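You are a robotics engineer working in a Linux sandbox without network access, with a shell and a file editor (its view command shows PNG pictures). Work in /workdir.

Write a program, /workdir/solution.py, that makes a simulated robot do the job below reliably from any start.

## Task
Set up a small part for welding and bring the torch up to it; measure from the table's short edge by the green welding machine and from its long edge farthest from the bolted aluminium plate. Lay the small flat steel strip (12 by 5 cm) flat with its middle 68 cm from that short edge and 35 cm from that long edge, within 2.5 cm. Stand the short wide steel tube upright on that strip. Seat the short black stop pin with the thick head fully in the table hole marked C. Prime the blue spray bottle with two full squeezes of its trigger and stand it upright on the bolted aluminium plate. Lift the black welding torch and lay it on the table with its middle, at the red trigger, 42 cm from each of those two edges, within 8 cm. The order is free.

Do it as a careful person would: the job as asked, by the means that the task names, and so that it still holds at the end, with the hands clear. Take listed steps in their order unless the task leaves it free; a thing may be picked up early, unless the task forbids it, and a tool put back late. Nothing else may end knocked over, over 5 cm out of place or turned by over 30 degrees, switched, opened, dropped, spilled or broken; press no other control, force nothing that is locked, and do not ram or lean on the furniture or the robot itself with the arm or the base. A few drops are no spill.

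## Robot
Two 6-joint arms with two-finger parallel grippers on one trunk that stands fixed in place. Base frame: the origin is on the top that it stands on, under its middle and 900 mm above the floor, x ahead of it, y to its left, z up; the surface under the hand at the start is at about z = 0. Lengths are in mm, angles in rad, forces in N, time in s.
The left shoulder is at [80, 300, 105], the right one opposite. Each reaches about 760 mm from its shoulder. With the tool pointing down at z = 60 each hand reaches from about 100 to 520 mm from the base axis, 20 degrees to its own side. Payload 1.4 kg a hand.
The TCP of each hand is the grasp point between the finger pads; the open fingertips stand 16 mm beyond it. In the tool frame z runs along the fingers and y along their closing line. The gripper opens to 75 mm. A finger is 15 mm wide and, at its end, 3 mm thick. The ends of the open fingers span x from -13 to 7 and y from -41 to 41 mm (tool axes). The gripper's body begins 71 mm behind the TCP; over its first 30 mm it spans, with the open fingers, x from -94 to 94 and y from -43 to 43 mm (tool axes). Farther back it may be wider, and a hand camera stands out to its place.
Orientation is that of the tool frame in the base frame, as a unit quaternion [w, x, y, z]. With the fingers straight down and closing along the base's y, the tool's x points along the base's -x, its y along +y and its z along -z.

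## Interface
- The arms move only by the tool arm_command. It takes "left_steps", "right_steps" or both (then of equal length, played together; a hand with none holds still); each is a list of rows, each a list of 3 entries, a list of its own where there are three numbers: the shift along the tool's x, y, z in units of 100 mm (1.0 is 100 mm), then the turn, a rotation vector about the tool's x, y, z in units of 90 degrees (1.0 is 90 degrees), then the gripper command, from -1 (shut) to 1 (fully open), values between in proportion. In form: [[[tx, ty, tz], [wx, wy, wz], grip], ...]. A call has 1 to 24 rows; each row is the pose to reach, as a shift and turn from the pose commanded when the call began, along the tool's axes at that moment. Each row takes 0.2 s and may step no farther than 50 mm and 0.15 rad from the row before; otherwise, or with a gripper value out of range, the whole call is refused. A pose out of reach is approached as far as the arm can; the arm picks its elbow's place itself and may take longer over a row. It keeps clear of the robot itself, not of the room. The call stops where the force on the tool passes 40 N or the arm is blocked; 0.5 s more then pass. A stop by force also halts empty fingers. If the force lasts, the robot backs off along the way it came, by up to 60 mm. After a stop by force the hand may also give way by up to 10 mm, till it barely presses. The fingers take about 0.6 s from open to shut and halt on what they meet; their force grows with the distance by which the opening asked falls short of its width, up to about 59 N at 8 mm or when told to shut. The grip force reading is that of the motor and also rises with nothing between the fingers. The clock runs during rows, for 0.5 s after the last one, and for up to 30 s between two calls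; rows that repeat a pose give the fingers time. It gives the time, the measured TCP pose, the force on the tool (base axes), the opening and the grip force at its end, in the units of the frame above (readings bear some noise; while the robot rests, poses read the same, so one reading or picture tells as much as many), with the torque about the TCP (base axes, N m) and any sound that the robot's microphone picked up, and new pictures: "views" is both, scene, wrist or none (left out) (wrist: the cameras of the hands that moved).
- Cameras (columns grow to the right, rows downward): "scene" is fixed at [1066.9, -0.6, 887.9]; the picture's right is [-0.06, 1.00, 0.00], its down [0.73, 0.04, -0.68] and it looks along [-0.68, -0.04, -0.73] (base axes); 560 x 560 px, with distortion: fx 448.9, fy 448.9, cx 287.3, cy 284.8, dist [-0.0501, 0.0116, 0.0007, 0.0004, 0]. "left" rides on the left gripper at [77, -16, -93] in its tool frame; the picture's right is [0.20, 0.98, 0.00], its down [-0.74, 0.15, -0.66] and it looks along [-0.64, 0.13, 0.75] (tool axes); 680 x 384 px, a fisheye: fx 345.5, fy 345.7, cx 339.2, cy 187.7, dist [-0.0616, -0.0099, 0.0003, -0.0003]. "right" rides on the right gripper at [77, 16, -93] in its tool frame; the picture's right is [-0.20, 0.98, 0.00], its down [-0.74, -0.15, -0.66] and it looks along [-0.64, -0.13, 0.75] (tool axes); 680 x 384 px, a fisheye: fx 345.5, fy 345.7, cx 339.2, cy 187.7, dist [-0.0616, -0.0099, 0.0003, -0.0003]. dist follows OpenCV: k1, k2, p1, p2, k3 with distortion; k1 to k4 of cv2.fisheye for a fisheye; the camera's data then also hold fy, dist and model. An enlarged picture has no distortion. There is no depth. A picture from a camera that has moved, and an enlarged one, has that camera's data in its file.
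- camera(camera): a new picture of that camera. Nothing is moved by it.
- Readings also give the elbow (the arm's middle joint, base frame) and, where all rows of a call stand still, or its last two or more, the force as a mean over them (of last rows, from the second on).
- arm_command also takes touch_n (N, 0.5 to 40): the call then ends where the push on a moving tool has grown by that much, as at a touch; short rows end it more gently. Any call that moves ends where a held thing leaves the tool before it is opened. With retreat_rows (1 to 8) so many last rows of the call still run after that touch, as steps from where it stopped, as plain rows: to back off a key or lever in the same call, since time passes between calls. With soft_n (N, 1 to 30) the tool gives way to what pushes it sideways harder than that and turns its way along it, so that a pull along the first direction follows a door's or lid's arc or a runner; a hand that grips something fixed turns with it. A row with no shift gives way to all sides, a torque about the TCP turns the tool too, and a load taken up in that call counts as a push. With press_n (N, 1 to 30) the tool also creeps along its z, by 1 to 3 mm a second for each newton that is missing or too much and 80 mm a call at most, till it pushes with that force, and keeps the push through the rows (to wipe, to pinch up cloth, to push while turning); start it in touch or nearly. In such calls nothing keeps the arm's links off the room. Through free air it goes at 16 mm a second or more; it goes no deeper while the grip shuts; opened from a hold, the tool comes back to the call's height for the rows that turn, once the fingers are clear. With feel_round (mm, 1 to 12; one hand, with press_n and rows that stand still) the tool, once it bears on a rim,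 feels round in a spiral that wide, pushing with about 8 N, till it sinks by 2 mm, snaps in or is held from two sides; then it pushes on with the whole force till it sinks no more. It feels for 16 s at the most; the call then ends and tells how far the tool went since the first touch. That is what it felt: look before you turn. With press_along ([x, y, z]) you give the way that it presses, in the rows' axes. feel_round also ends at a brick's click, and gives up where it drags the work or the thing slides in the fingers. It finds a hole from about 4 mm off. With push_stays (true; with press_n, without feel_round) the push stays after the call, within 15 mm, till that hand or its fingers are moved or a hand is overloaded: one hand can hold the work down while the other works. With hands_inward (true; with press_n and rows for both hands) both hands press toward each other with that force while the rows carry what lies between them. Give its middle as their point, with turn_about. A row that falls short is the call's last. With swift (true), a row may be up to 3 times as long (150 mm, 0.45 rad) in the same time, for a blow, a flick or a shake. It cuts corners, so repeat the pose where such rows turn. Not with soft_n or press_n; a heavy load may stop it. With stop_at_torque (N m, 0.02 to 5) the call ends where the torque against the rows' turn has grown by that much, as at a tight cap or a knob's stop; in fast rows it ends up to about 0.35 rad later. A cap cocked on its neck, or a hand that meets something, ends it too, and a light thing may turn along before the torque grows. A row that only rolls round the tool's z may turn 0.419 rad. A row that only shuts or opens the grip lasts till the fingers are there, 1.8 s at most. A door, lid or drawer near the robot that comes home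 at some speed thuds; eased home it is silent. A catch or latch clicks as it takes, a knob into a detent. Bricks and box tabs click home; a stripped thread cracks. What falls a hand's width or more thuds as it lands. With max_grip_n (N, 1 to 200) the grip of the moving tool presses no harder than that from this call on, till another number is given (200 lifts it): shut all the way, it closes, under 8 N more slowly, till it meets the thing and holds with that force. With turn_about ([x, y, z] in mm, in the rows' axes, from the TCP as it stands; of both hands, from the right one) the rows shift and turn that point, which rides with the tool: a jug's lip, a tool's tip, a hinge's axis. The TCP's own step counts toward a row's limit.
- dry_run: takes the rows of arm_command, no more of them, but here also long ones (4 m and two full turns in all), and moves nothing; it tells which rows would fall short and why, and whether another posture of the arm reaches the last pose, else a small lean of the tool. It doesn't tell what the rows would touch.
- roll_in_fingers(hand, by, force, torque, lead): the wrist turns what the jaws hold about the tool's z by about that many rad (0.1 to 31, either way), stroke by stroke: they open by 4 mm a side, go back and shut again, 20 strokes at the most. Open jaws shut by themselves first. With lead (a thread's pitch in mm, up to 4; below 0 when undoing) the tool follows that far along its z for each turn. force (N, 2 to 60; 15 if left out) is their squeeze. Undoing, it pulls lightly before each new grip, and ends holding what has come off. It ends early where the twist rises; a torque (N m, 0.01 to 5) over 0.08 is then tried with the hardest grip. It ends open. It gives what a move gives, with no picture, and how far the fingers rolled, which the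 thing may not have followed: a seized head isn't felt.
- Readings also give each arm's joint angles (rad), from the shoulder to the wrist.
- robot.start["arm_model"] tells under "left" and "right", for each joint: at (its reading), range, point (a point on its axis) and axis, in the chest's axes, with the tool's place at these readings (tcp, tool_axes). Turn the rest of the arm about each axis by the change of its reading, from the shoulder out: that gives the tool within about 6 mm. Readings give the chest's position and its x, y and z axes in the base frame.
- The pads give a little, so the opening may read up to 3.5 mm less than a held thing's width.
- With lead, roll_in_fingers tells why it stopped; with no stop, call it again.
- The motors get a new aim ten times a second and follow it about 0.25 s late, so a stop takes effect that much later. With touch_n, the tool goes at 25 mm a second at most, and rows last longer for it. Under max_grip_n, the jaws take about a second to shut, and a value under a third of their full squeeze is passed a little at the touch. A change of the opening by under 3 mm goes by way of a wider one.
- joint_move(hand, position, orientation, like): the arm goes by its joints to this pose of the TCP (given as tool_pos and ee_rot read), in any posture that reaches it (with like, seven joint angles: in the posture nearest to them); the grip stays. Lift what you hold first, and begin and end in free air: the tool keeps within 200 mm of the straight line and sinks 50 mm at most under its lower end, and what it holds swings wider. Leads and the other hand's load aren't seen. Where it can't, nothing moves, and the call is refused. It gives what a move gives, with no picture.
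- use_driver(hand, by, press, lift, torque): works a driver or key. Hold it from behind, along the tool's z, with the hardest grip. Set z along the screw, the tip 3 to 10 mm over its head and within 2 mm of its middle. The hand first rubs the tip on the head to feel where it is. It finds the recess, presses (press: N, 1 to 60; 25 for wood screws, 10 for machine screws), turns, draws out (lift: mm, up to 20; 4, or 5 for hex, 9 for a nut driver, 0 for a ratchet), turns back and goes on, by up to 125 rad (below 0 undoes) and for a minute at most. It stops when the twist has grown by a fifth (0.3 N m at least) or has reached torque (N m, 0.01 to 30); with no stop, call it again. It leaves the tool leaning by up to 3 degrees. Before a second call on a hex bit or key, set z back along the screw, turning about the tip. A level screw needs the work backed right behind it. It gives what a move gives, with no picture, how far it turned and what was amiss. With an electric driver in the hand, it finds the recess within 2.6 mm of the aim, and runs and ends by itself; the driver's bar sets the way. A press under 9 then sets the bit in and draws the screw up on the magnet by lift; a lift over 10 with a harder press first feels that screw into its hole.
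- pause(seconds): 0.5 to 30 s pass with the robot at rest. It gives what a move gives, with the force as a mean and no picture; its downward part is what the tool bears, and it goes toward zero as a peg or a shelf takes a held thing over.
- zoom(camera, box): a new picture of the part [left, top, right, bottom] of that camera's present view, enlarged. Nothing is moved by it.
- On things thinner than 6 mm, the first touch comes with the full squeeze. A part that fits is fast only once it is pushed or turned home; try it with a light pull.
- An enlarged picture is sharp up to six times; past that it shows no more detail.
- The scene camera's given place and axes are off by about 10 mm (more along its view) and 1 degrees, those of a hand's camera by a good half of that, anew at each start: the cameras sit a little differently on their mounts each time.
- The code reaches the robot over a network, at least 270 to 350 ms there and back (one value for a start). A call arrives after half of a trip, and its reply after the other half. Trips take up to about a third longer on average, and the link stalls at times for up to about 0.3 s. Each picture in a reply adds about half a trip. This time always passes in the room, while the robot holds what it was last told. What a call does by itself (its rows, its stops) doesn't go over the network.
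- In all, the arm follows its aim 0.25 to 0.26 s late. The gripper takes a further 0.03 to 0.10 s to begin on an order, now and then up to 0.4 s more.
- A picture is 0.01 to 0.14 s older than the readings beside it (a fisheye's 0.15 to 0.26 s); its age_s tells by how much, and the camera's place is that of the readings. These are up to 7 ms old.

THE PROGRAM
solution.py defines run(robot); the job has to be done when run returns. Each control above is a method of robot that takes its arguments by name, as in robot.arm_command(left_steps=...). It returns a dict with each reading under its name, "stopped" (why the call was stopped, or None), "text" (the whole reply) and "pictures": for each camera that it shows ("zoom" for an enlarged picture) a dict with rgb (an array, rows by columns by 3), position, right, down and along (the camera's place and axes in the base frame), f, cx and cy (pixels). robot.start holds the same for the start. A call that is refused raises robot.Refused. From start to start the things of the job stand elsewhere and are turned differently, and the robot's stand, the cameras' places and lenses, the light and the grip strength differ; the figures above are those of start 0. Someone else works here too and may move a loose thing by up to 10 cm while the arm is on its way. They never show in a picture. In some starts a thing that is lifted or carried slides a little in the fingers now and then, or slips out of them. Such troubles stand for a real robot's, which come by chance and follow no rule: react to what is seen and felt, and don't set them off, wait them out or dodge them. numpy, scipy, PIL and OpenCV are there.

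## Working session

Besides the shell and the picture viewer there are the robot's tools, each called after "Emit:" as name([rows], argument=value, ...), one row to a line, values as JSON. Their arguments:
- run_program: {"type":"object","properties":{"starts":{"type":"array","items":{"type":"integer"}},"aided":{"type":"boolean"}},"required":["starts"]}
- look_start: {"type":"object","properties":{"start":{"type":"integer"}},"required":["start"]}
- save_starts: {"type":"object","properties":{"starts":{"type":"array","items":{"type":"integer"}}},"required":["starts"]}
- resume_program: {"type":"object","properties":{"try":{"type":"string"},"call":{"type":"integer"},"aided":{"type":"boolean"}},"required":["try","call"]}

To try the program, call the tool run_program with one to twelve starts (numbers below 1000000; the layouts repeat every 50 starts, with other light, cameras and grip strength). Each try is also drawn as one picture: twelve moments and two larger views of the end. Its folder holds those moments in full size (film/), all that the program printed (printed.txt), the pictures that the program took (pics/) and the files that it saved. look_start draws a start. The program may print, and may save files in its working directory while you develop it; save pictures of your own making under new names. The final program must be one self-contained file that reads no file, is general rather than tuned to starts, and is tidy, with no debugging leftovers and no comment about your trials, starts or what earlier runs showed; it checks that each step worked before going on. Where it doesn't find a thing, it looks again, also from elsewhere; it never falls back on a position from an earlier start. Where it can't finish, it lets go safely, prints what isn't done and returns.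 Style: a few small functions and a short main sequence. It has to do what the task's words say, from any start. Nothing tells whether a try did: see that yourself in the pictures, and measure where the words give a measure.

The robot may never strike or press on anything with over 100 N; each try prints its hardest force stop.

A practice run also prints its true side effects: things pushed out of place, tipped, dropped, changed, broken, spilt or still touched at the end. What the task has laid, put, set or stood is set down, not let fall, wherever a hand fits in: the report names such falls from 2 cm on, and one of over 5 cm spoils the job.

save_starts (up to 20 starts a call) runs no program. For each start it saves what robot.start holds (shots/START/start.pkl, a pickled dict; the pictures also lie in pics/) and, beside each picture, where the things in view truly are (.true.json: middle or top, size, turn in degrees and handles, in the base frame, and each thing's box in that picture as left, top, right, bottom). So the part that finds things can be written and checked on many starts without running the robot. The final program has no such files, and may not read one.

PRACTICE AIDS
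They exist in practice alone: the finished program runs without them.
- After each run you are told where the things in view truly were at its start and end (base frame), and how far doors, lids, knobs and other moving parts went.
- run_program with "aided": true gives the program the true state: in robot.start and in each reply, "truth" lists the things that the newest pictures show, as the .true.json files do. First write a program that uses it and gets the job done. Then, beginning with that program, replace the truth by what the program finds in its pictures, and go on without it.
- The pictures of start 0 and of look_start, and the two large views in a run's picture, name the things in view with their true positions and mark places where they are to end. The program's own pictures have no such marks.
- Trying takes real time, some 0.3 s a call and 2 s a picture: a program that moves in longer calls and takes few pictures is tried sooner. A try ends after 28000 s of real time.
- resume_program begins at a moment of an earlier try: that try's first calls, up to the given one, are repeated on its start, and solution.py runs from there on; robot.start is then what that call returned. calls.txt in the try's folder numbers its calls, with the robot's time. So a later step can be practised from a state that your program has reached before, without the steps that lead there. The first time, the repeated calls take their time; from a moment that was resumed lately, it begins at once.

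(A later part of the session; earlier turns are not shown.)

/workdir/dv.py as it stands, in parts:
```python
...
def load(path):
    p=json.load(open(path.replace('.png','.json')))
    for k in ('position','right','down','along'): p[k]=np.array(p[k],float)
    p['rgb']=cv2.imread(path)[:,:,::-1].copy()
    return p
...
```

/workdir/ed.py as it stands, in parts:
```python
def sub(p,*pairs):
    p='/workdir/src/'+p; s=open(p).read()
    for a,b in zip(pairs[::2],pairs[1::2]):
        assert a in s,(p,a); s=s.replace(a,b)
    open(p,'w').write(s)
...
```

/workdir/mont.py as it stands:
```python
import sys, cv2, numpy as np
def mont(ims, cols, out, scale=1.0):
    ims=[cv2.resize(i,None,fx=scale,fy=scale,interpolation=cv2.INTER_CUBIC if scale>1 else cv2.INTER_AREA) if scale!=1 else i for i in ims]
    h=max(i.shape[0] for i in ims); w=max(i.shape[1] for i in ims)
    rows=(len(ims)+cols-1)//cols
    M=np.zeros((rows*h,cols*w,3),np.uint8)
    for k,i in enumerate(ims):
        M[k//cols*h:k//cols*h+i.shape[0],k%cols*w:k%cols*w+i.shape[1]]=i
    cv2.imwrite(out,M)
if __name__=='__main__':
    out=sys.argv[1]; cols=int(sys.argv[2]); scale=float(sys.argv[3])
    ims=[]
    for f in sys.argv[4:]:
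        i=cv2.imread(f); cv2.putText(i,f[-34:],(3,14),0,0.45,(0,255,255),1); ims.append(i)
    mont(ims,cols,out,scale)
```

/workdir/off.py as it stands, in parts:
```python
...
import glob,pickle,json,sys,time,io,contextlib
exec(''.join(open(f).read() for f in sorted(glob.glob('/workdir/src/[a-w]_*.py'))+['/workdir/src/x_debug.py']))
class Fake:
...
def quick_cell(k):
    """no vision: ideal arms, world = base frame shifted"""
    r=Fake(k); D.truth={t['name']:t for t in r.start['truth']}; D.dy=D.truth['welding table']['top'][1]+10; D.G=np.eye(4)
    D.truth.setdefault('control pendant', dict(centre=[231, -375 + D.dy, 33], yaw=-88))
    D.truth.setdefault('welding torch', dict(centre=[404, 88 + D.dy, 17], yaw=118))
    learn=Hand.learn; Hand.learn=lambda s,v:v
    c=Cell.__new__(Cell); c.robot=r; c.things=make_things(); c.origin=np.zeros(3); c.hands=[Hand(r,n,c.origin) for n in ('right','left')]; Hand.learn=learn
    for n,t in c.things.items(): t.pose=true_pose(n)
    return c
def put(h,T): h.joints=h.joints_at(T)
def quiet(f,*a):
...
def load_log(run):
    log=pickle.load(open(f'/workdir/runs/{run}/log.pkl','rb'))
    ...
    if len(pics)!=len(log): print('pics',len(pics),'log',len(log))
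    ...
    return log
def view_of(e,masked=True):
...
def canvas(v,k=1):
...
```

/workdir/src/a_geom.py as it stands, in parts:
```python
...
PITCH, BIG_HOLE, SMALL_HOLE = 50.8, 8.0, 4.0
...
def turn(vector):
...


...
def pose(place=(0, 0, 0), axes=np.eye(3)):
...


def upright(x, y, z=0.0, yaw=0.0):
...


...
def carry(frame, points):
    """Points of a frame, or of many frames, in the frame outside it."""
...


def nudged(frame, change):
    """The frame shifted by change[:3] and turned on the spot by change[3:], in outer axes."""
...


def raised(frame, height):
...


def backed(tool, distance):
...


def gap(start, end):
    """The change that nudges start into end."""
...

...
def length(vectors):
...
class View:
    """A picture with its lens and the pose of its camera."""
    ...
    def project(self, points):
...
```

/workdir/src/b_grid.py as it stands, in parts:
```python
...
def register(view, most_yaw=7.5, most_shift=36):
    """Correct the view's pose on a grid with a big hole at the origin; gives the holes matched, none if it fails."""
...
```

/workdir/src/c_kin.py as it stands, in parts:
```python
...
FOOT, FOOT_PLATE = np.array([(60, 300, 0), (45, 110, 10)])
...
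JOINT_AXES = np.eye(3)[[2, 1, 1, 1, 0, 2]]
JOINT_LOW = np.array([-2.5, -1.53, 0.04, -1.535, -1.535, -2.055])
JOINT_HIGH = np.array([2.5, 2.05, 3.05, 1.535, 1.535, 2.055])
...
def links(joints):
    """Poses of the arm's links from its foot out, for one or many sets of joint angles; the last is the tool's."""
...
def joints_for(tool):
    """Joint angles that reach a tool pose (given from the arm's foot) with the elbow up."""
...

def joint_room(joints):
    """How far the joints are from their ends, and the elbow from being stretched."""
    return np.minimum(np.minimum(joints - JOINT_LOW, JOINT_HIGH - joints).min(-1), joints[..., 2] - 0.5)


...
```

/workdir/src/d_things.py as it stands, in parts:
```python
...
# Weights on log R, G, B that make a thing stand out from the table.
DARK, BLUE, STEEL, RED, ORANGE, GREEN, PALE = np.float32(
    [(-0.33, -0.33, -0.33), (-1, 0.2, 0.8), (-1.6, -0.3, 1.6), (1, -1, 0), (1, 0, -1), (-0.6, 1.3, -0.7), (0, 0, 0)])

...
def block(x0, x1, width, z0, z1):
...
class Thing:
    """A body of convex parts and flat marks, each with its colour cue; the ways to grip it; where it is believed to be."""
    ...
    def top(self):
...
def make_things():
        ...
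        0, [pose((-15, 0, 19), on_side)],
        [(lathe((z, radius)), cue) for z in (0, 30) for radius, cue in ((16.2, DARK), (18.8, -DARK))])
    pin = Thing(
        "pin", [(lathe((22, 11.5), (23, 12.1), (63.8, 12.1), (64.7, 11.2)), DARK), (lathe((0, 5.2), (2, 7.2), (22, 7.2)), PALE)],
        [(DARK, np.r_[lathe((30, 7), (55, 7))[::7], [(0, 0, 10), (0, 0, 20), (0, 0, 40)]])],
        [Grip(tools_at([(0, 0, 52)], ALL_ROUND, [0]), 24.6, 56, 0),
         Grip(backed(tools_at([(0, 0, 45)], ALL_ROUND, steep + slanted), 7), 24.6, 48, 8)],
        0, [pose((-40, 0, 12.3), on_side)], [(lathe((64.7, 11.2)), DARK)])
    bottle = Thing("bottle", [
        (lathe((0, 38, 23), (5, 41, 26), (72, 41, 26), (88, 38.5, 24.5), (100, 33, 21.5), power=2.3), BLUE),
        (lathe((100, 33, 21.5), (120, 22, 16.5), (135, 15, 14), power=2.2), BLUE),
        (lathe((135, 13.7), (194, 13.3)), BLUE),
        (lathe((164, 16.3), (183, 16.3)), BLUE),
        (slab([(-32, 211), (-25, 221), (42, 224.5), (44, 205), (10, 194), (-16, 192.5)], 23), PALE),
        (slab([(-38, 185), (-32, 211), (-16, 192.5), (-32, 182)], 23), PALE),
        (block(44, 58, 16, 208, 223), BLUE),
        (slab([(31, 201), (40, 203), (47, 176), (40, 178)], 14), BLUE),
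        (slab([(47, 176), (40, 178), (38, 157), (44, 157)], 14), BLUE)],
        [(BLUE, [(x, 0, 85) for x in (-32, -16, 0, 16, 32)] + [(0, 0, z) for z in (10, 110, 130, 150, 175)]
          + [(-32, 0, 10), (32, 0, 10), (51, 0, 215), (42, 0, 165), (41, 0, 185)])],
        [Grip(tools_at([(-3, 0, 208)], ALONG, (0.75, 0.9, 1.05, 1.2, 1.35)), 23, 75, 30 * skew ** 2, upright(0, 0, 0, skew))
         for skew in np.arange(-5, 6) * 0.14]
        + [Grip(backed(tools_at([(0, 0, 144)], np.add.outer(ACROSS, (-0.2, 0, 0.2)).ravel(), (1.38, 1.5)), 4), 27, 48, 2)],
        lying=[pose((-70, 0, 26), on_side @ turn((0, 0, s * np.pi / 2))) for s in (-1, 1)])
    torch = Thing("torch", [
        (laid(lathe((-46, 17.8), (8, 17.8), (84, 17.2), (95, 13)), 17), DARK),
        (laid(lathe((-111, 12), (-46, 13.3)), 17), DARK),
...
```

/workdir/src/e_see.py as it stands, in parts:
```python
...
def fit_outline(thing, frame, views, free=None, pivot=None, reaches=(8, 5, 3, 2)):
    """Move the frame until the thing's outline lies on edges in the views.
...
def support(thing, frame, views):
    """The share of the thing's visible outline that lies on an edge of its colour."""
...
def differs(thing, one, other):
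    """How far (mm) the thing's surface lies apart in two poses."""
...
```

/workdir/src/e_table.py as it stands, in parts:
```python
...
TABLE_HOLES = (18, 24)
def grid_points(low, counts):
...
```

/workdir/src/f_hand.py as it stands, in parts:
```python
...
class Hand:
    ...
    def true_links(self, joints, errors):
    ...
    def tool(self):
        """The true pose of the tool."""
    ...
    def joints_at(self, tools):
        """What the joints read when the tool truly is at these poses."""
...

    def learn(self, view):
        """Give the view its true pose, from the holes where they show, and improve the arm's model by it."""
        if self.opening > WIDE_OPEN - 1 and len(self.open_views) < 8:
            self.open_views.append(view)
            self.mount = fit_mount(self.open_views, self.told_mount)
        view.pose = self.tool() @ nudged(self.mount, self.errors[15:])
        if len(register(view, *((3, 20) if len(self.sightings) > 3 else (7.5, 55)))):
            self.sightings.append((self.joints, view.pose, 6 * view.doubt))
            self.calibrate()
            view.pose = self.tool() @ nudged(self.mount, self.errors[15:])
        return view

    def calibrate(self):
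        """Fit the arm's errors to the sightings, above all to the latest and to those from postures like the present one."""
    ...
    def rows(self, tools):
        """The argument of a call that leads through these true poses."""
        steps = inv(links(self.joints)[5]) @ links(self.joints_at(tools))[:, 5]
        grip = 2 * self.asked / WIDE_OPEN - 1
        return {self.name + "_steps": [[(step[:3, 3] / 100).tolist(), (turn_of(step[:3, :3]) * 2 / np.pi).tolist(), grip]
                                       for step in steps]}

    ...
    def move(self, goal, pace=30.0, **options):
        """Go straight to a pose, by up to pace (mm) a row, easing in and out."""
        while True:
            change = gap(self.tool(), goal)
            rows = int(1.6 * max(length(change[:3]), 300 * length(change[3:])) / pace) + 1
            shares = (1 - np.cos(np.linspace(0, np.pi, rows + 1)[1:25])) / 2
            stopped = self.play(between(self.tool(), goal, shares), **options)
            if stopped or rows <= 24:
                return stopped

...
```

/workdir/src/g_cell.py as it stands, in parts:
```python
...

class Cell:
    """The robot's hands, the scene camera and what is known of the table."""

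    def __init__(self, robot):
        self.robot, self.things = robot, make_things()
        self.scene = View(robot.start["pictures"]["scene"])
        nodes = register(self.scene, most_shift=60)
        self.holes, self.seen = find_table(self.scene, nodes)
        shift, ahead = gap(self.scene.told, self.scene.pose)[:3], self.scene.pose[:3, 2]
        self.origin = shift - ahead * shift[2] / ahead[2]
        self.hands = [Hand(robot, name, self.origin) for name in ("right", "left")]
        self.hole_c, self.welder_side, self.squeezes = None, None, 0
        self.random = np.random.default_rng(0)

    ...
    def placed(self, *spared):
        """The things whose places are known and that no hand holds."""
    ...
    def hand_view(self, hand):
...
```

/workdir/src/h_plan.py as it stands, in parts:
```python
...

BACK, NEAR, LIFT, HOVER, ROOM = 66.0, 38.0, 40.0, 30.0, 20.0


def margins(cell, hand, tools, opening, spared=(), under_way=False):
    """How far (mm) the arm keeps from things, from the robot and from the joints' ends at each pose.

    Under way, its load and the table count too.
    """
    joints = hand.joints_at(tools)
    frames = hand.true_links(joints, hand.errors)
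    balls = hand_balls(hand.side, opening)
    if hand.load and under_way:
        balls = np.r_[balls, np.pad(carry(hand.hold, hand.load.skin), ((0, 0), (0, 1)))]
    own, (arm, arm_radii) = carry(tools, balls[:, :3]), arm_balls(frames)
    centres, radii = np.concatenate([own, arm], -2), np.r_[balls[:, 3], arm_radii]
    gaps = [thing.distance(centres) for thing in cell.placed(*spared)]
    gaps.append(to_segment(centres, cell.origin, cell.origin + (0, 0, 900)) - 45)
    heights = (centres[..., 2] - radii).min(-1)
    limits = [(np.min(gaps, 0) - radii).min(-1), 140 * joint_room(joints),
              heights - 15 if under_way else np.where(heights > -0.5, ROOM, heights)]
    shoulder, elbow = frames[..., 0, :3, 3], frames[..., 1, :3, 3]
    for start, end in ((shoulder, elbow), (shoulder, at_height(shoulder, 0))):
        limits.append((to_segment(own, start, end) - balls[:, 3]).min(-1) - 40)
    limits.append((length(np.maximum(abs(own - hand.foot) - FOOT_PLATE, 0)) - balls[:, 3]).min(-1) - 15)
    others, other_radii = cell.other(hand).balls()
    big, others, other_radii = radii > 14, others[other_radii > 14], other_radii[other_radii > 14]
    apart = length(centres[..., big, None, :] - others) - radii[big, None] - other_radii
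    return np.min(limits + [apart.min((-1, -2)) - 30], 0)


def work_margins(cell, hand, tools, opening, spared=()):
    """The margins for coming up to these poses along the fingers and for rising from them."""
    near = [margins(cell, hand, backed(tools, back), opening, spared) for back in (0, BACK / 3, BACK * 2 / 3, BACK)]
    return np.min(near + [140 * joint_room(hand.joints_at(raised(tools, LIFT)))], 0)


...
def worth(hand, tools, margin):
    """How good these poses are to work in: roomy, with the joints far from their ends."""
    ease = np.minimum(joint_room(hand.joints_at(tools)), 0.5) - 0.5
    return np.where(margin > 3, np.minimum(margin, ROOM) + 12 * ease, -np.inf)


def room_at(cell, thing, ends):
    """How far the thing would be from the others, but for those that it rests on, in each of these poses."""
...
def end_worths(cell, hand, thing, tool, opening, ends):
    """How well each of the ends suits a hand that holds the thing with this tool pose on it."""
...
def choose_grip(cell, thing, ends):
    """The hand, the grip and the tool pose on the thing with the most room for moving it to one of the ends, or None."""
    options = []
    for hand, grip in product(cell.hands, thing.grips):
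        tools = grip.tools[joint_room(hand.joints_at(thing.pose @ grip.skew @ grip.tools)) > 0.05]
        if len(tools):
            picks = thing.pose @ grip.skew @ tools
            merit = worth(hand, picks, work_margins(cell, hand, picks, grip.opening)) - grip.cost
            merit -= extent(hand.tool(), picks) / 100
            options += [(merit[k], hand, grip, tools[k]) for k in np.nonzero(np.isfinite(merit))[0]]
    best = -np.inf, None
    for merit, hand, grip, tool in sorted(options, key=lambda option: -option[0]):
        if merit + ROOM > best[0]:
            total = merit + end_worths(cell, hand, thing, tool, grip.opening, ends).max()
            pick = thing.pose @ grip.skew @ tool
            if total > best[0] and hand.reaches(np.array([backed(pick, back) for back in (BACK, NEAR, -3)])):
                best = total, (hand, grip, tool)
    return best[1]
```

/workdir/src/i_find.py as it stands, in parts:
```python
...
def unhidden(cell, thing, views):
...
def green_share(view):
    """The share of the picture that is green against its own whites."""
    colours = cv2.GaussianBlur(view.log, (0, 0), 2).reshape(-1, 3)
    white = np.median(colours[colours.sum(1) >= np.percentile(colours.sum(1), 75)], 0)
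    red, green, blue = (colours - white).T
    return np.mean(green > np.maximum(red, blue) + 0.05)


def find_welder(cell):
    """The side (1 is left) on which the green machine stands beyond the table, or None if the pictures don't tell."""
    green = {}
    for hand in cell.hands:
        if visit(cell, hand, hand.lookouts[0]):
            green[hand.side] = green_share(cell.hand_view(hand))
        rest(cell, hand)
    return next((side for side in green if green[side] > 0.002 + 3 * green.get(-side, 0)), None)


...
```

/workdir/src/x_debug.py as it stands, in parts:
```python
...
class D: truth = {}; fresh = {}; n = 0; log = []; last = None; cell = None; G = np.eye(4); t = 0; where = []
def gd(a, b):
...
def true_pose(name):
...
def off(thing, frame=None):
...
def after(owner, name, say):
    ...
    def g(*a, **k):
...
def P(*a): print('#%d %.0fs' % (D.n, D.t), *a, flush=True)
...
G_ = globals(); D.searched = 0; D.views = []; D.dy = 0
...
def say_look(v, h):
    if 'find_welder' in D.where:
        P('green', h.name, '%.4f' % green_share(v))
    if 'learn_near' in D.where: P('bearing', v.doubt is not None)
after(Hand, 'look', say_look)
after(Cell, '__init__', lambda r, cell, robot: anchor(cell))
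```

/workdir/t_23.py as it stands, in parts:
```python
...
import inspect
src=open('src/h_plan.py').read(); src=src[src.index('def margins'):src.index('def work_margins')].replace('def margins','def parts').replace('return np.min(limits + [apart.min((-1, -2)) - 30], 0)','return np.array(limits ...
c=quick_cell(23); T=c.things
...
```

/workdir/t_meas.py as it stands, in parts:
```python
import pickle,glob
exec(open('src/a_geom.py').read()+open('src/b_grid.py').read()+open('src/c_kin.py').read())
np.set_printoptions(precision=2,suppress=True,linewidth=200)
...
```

View /workdir/viz/a.png

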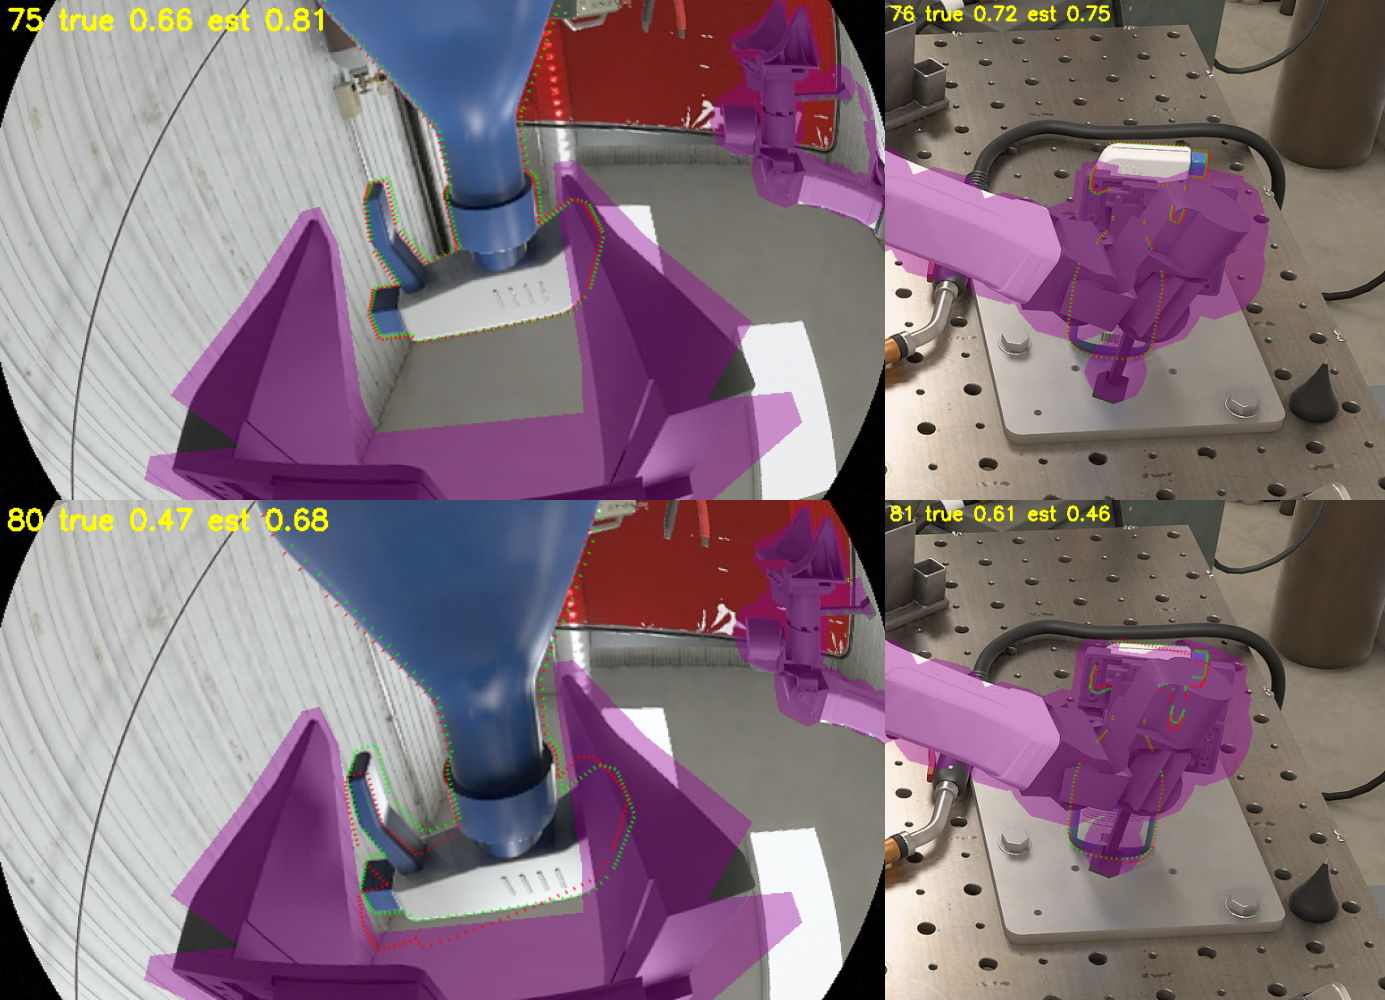

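```bash
cd /workdir && cat > t_loc.py <<'EOF'
"""replay logged locates: t_loc.py THING VARIANT runs..."""
from off import *
import re
def cases(run,name):
    log=load_log(run); idx={e['call']:i for i,e in enumerate(log)}
    for m in re.finditer(r"#(\d+) \d+s \['locate'\] %s found"%name,open(f'runs/{run}/printed.txt').read()):
        i=idx[int(m.group(1))]; e=log[i]
        yield int(m.group(1)),e,[view_of(log[i-1]),view_of(e)]
if __name__=='__main__':
    name,var=sys.argv[1:3]; T=make_things()[name]
    mix=np.float32((-1.2,0,0.6))
    if var=='pale': T.parts=[(p,PALE if k>=6 else c) for k,(p,c) in enumerate(T.parts)]
    if var=='allpale': T.parts=[(p,PALE) for k,(p,c) in enumerate(T.parts)]
    if var=='mix': T.parts=[(p,mix if k>=6 else c) for k,(p,c) in enumerate(T.parts)]
    if var=='allmix': T.parts=[(p,mix if c.any() else c) for k,(p,c) in enumerate(T.parts)]
    out=[]
    for run in sys.argv[3:]:
        for call,e,V in cases(run,name):
            F=true_pose(name); F[2,3]=e['things'][name][2,3]
            f=fit_outline(T,F,V); g=gd(F,f); out.append((length(g[:2]),abs(g[5]),support(T,f,V)))
    out=np.array(out); np.set_printoptions(precision=2)
    print(var,len(out),'xy',np.percentile(out[:,0],[50,80,95,100]),'yaw',np.percentile(out[:,1],[50,80,90,95,100]),'support',np.percentile(out[:,2],[0,5,20,50]))
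EOF
R="019_start0 019_start5 020_start1 020_start2 020_start3 020_start4 020_start6 020_start7"; export OMP_NUM_THREADS=1
(python3 t_loc.py bottle now $R; python3 t_loc.py bottle mix $R; python3 t_loc.py bottle allmix $R) & (python3 t_loc.py bottle pale $R; python3 t_loc.py bottle allpale $R); wait
```

```text
pale 113 xy [1.09 1.94 3.49 5.37] yaw [ 0.61  1.21  1.86  2.53 16.17] support [0.46 0.51 0.61 0.69]
now 113 xy [1.14 1.86 3.33 5.4 ] yaw [ 0.82  1.63  2.45 16.37 17.2 ] support [0.41 0.49 0.58 0.66]
mix 113 xy [1.13 2.   3.38 5.41] yaw [0.69 1.48 2.02 2.56 6.49] support [0.47 0.51 0.6  0.67]
allpale 113 xy [1.08 2.22 3.37 5.42] yaw [0.56 1.12 1.48 2.   5.7 ] support [0.51 0.56 0.65 0.72]
allmix 113 xy [1.1  2.07 3.54 5.41] yaw [0.61 1.26 1.81 2.24 5.15] support [0.53 0.56 0.64 0.7 ]
```

```bash
cd /workdir && cat > t_x.py <<'EOF'
from off import *
np.set_printoptions(precision=2)
log=load_log('020_start3'); i=[k for k,e in enumerate(log) if e['call']==51][0]; e=log[i]
c=quick_cell(3); G=e['G']; h=c.hands[0]
for n,t in c.things.items(): t.pose=inv(G)@e['things'][n]
for k in c.hands: put(k,inv(G)@e['hands'][k.name]['tool'])
b=c.things['bottle']; h.load=b
for hold in (e['hands']['right']['hold'],log[i+1]['hands']['right']['hold']):
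    h.hold=hold
    ends=np.array([upright(573.1,7,16,np.radians(a)) for a in (15,30,45)]); puts=ends@inv(hold)
    print(inv(hold)); print(h.joints_at(puts),[margins(c,h,backed(puts,k),75,(b,)) for k in (0,22,44,66)],room_at(c,b,ends), end_worths(c,h,b,inv(hold),75,ends))
print(c.things['plate'].top(), carry(ends,b.skin)[...,2].min())
EOF
python3 t_x.py; cat >> t_loc.py <<'EOF'
    if len(sys.argv)>3:
        rng=np.random.default_rng(0); fs=[]
        for run in sys.argv[3:]:
            for call,e,V in list(cases(run,name))[::2]:
                F=true_pose(name); a=rng.uniform(0,6.3); F0=nudged(F,np.r_[rng.uniform(30,100)*np.array([np.cos(a),np.sin(a),0]),0,0,rng.normal()*.5])
                try: f=fit_outline(T,F0,V)
                except Exception as x: print('exc',repr(x)[:80]); continue
                if differs(T,f,F)>10: fs.append(support(T,f,V))
        print('   false',len(fs),np.percentile(fs,[50,80,95,100]))
EOF
R="019_start0 019_start5 020_start1 020_start2 020_start3 020_start4 020_start6 020_start7"; export OMP_NUM_THREADS=1
(python3 t_loc.py bottle now $R; python3 t_loc.py bottle allmix $R) & (python3 t_loc.py bottle allpale $R); wait
```

```text
[[ -0.5    0.     0.87  -3.23]
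 [  0.     1.     0.     0.  ]
 [ -0.87  -0.    -0.5  208.95]
 [  0.     0.     0.     1.  ]]
[[ 0.61  0.61  0.96  0.56  0.3   0.18]
 [ 0.54  0.57  1.03  0.5   0.02  0.01]
 [ 0.47  0.6   0.97  0.54 -0.27 -0.16]] [array([20., 20., 20.]), array([20., 20., 20.]), array([20., 20., 20.]), array([20., 20., 20.])] [114.65 117.8  121.85] [ 9.67 15.71 14.53]
[[ -0.5   -0.01   0.87  -2.87]
 [ -0.03   1.    -0.    -0.01]
 [ -0.87  -0.02  -0.5  209.58]
 [  0.     0.     0.     1.  ]]
[[ 0.61  0.61  0.95  0.56  0.3   0.15]
 [ 0.55  0.57  1.02  0.5   0.02 -0.02]
 [ 0.48  0.6   0.97  0.55 -0.27 -0.18]] [array([20., 20., 20.]), array([20., 20., 20.]), array([20., 20., 20.]), array([20., 20., 20.])] [114.65 117.8  121.85] [ 6.55 15.71 13.47]
13.0 16.0
now 113 xy [1.14 1.86 3.33 5.4 ] yaw [ 0.82  1.63  2.45 16.37 17.2 ] support [0.41 0.49 0.58 0.66]
   false 57 [0.11 0.18 0.22 0.3 ]
allpale 113 xy [1.08 2.22 3.37 5.42] yaw [0.56 1.12 1.48 2.   5.7 ] support [0.51 0.56 0.65 0.72]
   false 57 [0.24 0.29 0.37 0.41]
allmix 113 xy [1.1  2.07 3.54 5.41] yaw [0.61 1.26 1.81 2.24 5.15] support [0.53 0.56 0.64 0.7 ]
   false 57 [0.15 0.23 0.29 0.36]
```

```bash
cd /workdir && cat >> off.py <<'EOF'
def replay_hand(c,log,name,upto,say=False):
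    """rebuild a hand's calibration from the logged pictures (world frame)"""
    h=[k for k in c.hands if k.name==name][0]
    for x in log:
        if x['hand']==name and x['call']<=upto:
            v=view_of(x,False); h.mount=inv(x['hands'][name]['tool'])@x['pose']
            h.joints=joints_for(pose(-FOOT*(1,h.side,1))@v.told@inv(h.told_mount))
            n=len(register(v,3,20))
            if n: h.sightings.append((h.joints,v.pose,6*v.doubt)); h.calibrate()
            if say: print(x['call'],n,h.errors[:3],np.degrees(h.errors[3:15]))
    return h
EOF
cat > t_x.py <<'EOF'
from off import *
log=load_log('020_start3'); i=[k for k,e in enumerate(log) if e['call']==51][0]; e=log[i]
c=quick_cell(3); G=e['G']; c.origin=G[:3,3]
for k in c.hands: k.foot=k.foot+c.origin
h=replay_hand(c,log,'right',51,True)
for n,t in c.things.items(): t.pose=e['things'][n]
put(c.hands[1],e['hands']['left']['tool'])
b=c.things['bottle']; h.load=b; hold=h.hold=log[i+1]['hands']['right']['hold']
ends=G@np.array([upright(573.1,7,16,np.radians(a)) for a in (15,30,45)]); puts=ends@inv(hold)
np.set_printoptions(precision=2)
print(h.joints_at(puts),[margins(c,h,backed(puts,k),75,(b,)) for k in (0,22,44,66)],room_at(c,b,ends), end_worths(c,h,b,inv(hold),75,ends))
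print(c.things['plate'].top(),c.things['plate'].pose)
EOF
python3 t_x.py; grep -n "" runs/020_start3/printed.txt | sed -n 25,32p | cut -c1-200
```

```text
4 55 [-8.   9.9 -6.9] [-0.1 -1.1 -0.5 -1.2  3.9  1.5  0.  -0.1 -0.   0.   0.   0. ]
11 41 [-10.2   3.8  -4.3] [ 0.8 -0.3 -0.7 -1.6  3.7  2.   0.  -0.  -0.  -0.  -0.  -0. ]
15 69 [-10.5   2.   -6.4] [ 1.1 -0.7 -1.1 -1.1  3.6  2.3  0.   0.1 -0.1  0.   0.   0. ]
17 74 [-10.3   3.6  -4.9] [ 0.8 -0.5 -0.8 -1.5  3.6  1.6  0.   0.  -0.  -0.   0.   0. ]
25 20 [-8.   1.4 -3.7] [ 1.3 -0.6 -0.2 -1.7  3.5  2.1 -0.  -0.1 -0.  -0.   0.  -0. ]
33 29 [-10.2   1.1  -3.2] [ 1.2 -0.4 -0.4 -1.8  3.4  2.   0.  -0.  -0.  -0.1 -0.  -0. ]
36 0 [-10.2   1.1  -3.2] [ 1.2 -0.4 -0.4 -1.8  3.4  2.   0.  -0.  -0.  -0.1 -0.  -0. ]
40 10 [-10.2   1.2  -3.9] [ 1.1 -0.5 -0.7 -1.6  3.4  2.   0.   0.1  0.   0.   0.   0. ]
44 12 [-9.7  1.4 -4.1] [ 0.9 -0.6 -0.7 -1.4  3.4  2.  -0.   0.1  0.   0.  -0.   0. ]
50 16 [-10.1   1.   -6. ] [ 1.  -0.6 -1.1 -1.   3.4  2.1  0.   0.1 -0.   0.1 -0.   0. ]
[[ 0.58  0.67  0.85  0.64  0.23  0.11]
 [ 0.51  0.62  0.93  0.57 -0.05 -0.06]
 [ 0.45  0.66  0.86  0.63 -0.34 -0.23]] [array([20., 20., 20.]), array([20., 20., 20.]), array([20., 20., 20.]), array([20., 20., 20.])] [114.65 117.8  121.85] [ -inf -1.88  -inf]
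13.0 [[  1.    0.    0.  609.6]
 [  0.    1.    0.    0. ]
 [  0.    0.    1.    0. ]
 [  0.    0.    0.    1. ]]
25:Looking again: the bottle can't be put down as it is held
26:#51 180s route via 1
27:#55 196s held bottle 24.0 0.69 [-0.5  1.3 -0.1] yaw 0.3 tilt 1 est tilt 1.2 tcp [ -2.7   0.2 209.8]
28:#58 212s pressed 7 [ 416.5 -313.    -0.3] [-1.0, -1.9, 4.8]
29:#63 217s ['locate'] bottle found 0.66 [-0.7 -0.6  0.5] yaw -0.1 tilt 0 
30:#70 222s ['survey'] bottle found 0.67 [-1.5 -0.3  0.5] yaw 0.0 tilt 0 
31:#70 222s ['survey'] pendant found 0.57 [ 1.8 -0.9  0. ] yaw 0.4 tilt 0 (old) 
32:#76 235s ['survey'] bottle found 0.71 [-0.2 -0.3  0.5] yaw -0.3 tilt 0 
```

```bash
cd /workdir && grep -v '^ *$' runs/020_start6/printed.txt | grep -v "route via" | cut -c1-150 | grep -A16 -B4 "#115 stop"; echo; grep -v '^ *$' runs/020_start7/printed.txt | grep -v "route via" | cut -c1-150 | grep -A11 -B5 "slipped out"
```

```text
#106 302s ['locate'] strip found 0.88 [0.2 0.1 0. ] yaw -0.0 tilt 0 
#110 308s ['locate'] strip found 0.85 [ 0.   0.1 -0. ] yaw -0.2 tilt 0 
#111 312s shut 49.6
#114 314s held strip 49.6 0.79 [-0.6 -0.6 -0.2] yaw 0.1 tilt 0 est tilt 0.2 tcp [-0.4  0.1 16.5]
   #115 stop: stopped in row 4 (right hand): the held thing left the tool; the comma []
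Looking again: the right hand was stopped on its way
#123 325s ['survey'] bottle found 0.57 [ 0.3 -0.1  0.5] yaw 1.2 tilt 0 
#123 325s ['survey'] pendant found 0.68 [ 1.6 -1.2 -0. ] yaw -0.1 tilt 0 
#129 340s ['survey'] bottle found 0.53 [-0.1  0.   0.5] yaw 1.1 tilt 0 searched
#129 340s ['survey'] pendant found 0.70 [ 0.8 -0.8 -0. ] yaw 0.3 tilt 0 
#140 405s ['survey'] bottle found 0.54 [ 0.4 -0.2  0.5] yaw 1.1 tilt 0 searched
#140 405s ['survey'] pendant found 0.61 [ 0.8 -0.4 -0. ] yaw 0.5 tilt 0 
#140 405s ['survey'] torch found 0.60 [ 0.6 -0.9  0. ] yaw -0.3 tilt 90 
#140 405s ['survey'] pin found 0.73 [0.4 0.2 0. ] yaw 0.0 tilt 0 
#140 405s ['survey'] strip found 0.77 [0.8 0.9 0. ] yaw 0.4 tilt 0 
#140 405s ['survey'] tube found 0.69 [0.4 0.  0. ] yaw 0.0 tilt 0 
#140 405s survey: plate [-0.2 -0.   0. ] yaw 0.0 tilt None C [-0. -0.  0.] welder 1 [-0. -0.  0.] cpu 281
#141 405s grip strip right w 50 o 70 heading -89 lean 0.00 margin 7 end [250. -80.   0.] 150 worth 9
#145 442s ['locate'] strip found 0.89 [ 0.3 -0.3 -0. ] yaw -0.3 tilt 0 
#150 450s ['locate'] strip found 0.89 [ 0.4 -0.3 -0. ] yaw -0.3 tilt 0 
#153 455s ['locate'] strip found 0.88 [ 0.3 -0.2 -0. ] yaw -0.3 tilt 0 

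#109 315s ['locate'] strip found 0.89 [ 0.1 -0.  -0. ] yaw 0.0 tilt 0 
#114 322s ['locate'] strip found 0.87 [ 0.1 -0.1 -0. ] yaw 0.0 tilt 0 
#118 328s ['locate'] strip found 0.84 [ 0.3 -0.3 -0. ] yaw -0.0 tilt 0 
#121 335s shut 49.9
   #122 stop: stopped in row 5 (right hand): the held thing left the tool; the comma []
Looking again: the strip slipped out
#130 342s ['survey'] bottle found 0.61 [2.3 0.4 0.5] yaw 1.0 tilt 0 
#130 342s ['survey'] pendant found 0.64 [ 1.5 -1.2  0. ] yaw 0.2 tilt 0 
#136 356s ['survey'] bottle found 0.60 [2.8 0.3 0.5] yaw 0.8 tilt 0 
#136 356s ['survey'] pendant found 0.66 [ 1.  -1.1  0. ] yaw 0.3 tilt 0 
#147 396s ['survey'] bottle found 0.58 [2.9 0.2 0.5] yaw 0.6 tilt 0 
#147 396s ['survey'] pendant found 0.58 [ 1.  -0.4  0. ] yaw 0.6 tilt 0 
#147 396s ['survey'] torch found 0.61 [-0.2 -0.5  0. ] yaw 0.1 tilt 90 
#147 396s ['survey'] pin found 0.79 [ 0.3 -0.   0. ] yaw 0.0 tilt 0 
#147 396s ['survey'] strip found 0.88 [ 0.3 -0.1 -0. ] yaw 0.6 tilt 0 
#147 396s ['survey'] tube found 0.70 [ 0.1 -0.   0. ] yaw 0.0 tilt 0 
#147 396s survey: plate [-0.2 -0.   0. ] yaw 0.0 tilt None C None welder 1 [-0. -0.  0.] cpu 213
--
#226 569s grip pin right w 24.6 o 56 heading -15 lean 0.00 margin 16 end [ 331.8 -187.4  -22. ] 0 worth 18
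#229 588s ['locate'] pin found 0.72 [ 0.1 -0.2  0. ] yaw 0.0 tilt 0 
#233 595s ['locate'] pin found 0.79 [ 0.4 -0.1  0. ] yaw 0.0 tilt 0 
#237 602s ['locate'] pin found 0.79 [-0.3  0.4  0. ] yaw 0.0 tilt 0 
#238 606s shut 24.2
Looking again: the pin slipped out
#247 613s ['survey'] bottle found 0.62 [ 2.  -0.2  0.5] yaw 1.3 tilt 0 
#247 613s ['survey'] pendant found 0.71 [ 1.5 -0.4  0. ] yaw 0.2 tilt 0 (old) 
#254 628s ['survey'] bottle found 0.61 [ 2.1 -0.3  0.5] yaw 1.0 tilt 0 
#254 628s ['survey'] pendant found 0.63 [ 1.1 -0.8  0. ] yaw 0.6 tilt 0 
#265 668s ['survey'] bottle found 0.58 [ 2.3 -0.2  0.5] yaw 0.8 tilt 0 
#265 668s ['survey'] pendant found 0.58 [ 1.  -0.4 -0. ] yaw 0.7 tilt 0 
#265 668s ['survey'] torch found 0.62 [-0.1 -0.4 -0. ] yaw 0.2 tilt 90 
#265 668s ['survey'] pin found 0.71 [-0.3 -0.3  0. ] yaw 0.0 tilt 0 
#265 668s ['survey'] strip found 0.89 [ 1. -0. -0.] yaw 0.2 tilt 0 
#265 668s ['survey'] tube found 0.68 [-0.2 -0.2  0. ] yaw 0.0 tilt 0 
#265 668s survey: plate [-0.2 -0.   0. ] yaw 0.0 tilt None C [-0. -0.  0.] welder 1 [-0. -0.  0.] cpu 315
```

```bash
cd /workdir && python3 - <<'EOF'
from ed import *
import re
p='/workdir/src/d_things.py'; s=open(p).read()
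s=s.replace('''DARK, BLUE, STEEL, RED, ORANGE, GREEN, PALE = np.float32(
    [(-0.33, -0.33, -0.33), (-1, 0.2, 0.8), (-1.6, -0.3, 1.6), (1, -1, 0), (1, 0, -1), (-0.6, 1.3, -0.7), (0, 0, 0)])''',
'''DARK, BLUE, NAVY, STEEL = np.float32([(-0.33, -0.33, -0.33), (-1, 0.2, 0.8), (-1.2, 0, 0.6), (-1.6, -0.3, 1.6)])
RED, ORANGE, GREEN, ANY = np.float32([(1, -1, 0), (1, 0, -1), (-0.6, 1.3, -0.7), (0, 0, 0)])''').replace('PALE','ANY')
a=s.index('bottle = Thing("bottle"'); b=s.index('        [(BLUE, [(x, 0, 85)')
s=s[:a]+s[a:b].replace('BLUE','NAVY')+s[b:]
open(p,'w').write(s)
sub('c_kin.py','''def joint_room(joints):
    """How far the joints are from their ends, and the elbow from being stretched."""
    return np.minimum(np.minimum(joints - JOINT_LOW, JOINT_HIGH - joints).min(-1), joints[..., 2] - 0.5)
''','''def joint_room(joints, give=0.0):
    """How far (as mm at the hand) the joints are from their ends and the arm from being stretched; the wrist may give."""
    ends = np.minimum(joints - JOINT_LOW, JOINT_HIGH + give * np.eye(6)[3] - joints).min(-1)
    return np.minimum(140 * ends, 512 - 516 * np.cos((joints[..., 2] - 0.24) / 2))
''')
sub('f_hand.py','''    def learn(self, view):''','''    def eased(self, tools):
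        """The poses, leaned a little outward where the wrist can't bend far enough for them."""
        for _ in range(2):
            joints = self.joints_at(tools)
            lean = np.clip(joints[..., 3] + 0.03 - JOINT_HIGH[3], 0, 0.2) / 1.3
            axis = turn(joints[..., :1] * JOINT_AXES[0]) @ JOINT_AXES[3]
            tools = nudged(tools, np.concatenate([0 * axis, -lean[..., None] * axis], -1))
        return tools

    def learn(self, view):''',
'links(self.joints_at(tools))[:, 5]','links(self.joints_at(self.eased(tools)))[:, 5]',
'''            change = gap(self.tool(), goal)
            if max(''','''            change = gap(self.tool(), self.eased(goal))
            if max(''')
sub('h_plan.py','''    joints = hand.joints_at(tools)
    frames = hand.true_links(joints, hand.errors)
''','''    room, tools = joint_room(hand.joints_at(tools), WRIST_GIVE), hand.eased(tools)
    frames = hand.true_links(hand.joints_at(tools), hand.errors)
''','140 * joint_room(joints),','room,',
'[140 * joint_room(hand.joints_at(raised(tools, LIFT)))]','[joint_room(hand.joints_at(raised(tools, LIFT)), WRIST_GIVE)]',
'''    ease = np.minimum(joint_room(hand.joints_at(tools)), 0.5) - 0.5
    return np.where(margin > 3, np.minimum(margin, ROOM) + 12 * ease, -np.inf)''',
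'''    room = joint_room(hand.joints_at(tools))
    return np.where((margin > 3) & (room > 7), np.minimum(margin, ROOM) + np.minimum(room - 70, 0) / 10, -np.inf)''',
'grip.tools)) > 0.05]','grip.tools)) > 7]',
'BACK, NEAR, LIFT, HOVER, ROOM = 66.0, 38.0, 40.0, 30.0, 20.0','BACK, NEAR, LIFT, HOVER, ROOM = 66.0, 38.0, 40.0, 30.0, 20.0\nWRIST_GIVE = 0.3',
'for thing in cell.placed(*spared)]\n    gaps.append','for thing in cell.placed(*spared) + [cell.no_go]]\n    gaps.append')
sub('g_cell.py','''        self.hole_c, self.welder_side, self.squeezes''','''        self.no_go = Thing("the corners where other tools are kept", [(box, ANY) for box in NO_GO])
        self.no_go.pose = pose(self.holes.mean((0, 1)))
        self.hole_c, self.welder_side, self.squeezes''',
'''class Cell:''','''# The two far corners of the table, from its middle, hold other tools; the arms keep out of them.
NO_GO = block(-5, 460, 220, 0, 210) + (0, 505, 0), block(105, 460, 250, 0, 135) - (0, 485, 0)


class Cell:''')
sub('i_find.py','''    colours = cv2.GaussianBlur(view.log, (0, 0), 2).reshape(-1, 3)
''','''    colours = cv2.GaussianBlur(view.log, (0, 0), 2)[view.cover == view.cover.max()]
''','np.mean(green > np.maximum(red, blue) + 0.05)','np.mean((green > red + 0.02) & (green > blue + 0.05) & (colours.mean(1) > np.log(40)))',
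'green_share(cell.hand_view(hand))','green_share(*unhidden(cell, None, [cell.hand_view(hand)]))')
sub('x_debug.py','''    if 'find_welder' in D.where:
        P('green', h.name, '%.4f' % green_share(v))
''','',"after(Hand, 'look', say_look)","after(Hand, 'look', say_look); after(G_, 'green_share', lambda r, v: P('green %.4f' % r))")
sub('../off.py',"    for n,t in c.things.items(): t.pose=true_pose(n)\n","    for n,t in c.things.items(): t.pose=true_pose(n)\n    c.no_go=Thing('x',[(b,ANY) for b in NO_GO]); c.no_go.pose=pose((357,D.dy-10,0)); c.holes=grid_points(np.array([-74.6,600+D.dy-25.4-23*PITCH]),TABLE_HOLES); c.random=np.random.default_rng(0)\n")
EOF
grep -n "joint_room" src/*.py t_plan.py | cut -c1-160
cat > t_x.py <<'EOF'
from off import *
ims=[]
for run in ('020_start2','020_start4','020_start7','020_start3'):
    log=load_log(run); p=load(f'runs/{run}/pics/000_scene.png'); v=View(p); v.rgb=p['rgb']; v.pose=log[0]['pose']; G=log[0]['G']
    dy=log[0]['truth']['welding table']['top'][1]+10
    im=canvas(v,1.5)
    for b in NO_GO:
        q=v.project(carry(G,b+(357,dy-10,0)))*1.5
        for i,j in product(range(8),repeat=2):
            if (b[i]!=b[j]).sum()==1 and np.isfinite(q[[i,j]]).all(): cv2.line(im,tuple(q[i].astype(int).tolist()),tuple(q[j].astype(int).tolist()),(0,255,0),1,cv2.LINE_AA)
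    ims.append(im[150:])
mont(ims,2,'viz/a.png',1)
EOF
python3 t_x.py
```

```text
src/c_kin.py:45:def joint_room(joints, give=0.0):
src/h_plan.py:14:    room, tools = joint_room(hand.joints_at(tools), WRIST_GIVE), hand.eased(tools)
src/h_plan.py:39:    return np.min(near + [joint_room(hand.joints_at(raised(tools, LIFT)), WRIST_GIVE)], 0)
src/h_plan.py:114:    room = joint_room(hand.joints_at(tools))
src/h_plan.py:136:        tools = grip.tools[joint_room(hand.joints_at(thing.pose @ grip.skew @ grip.tools)) > 7]
```

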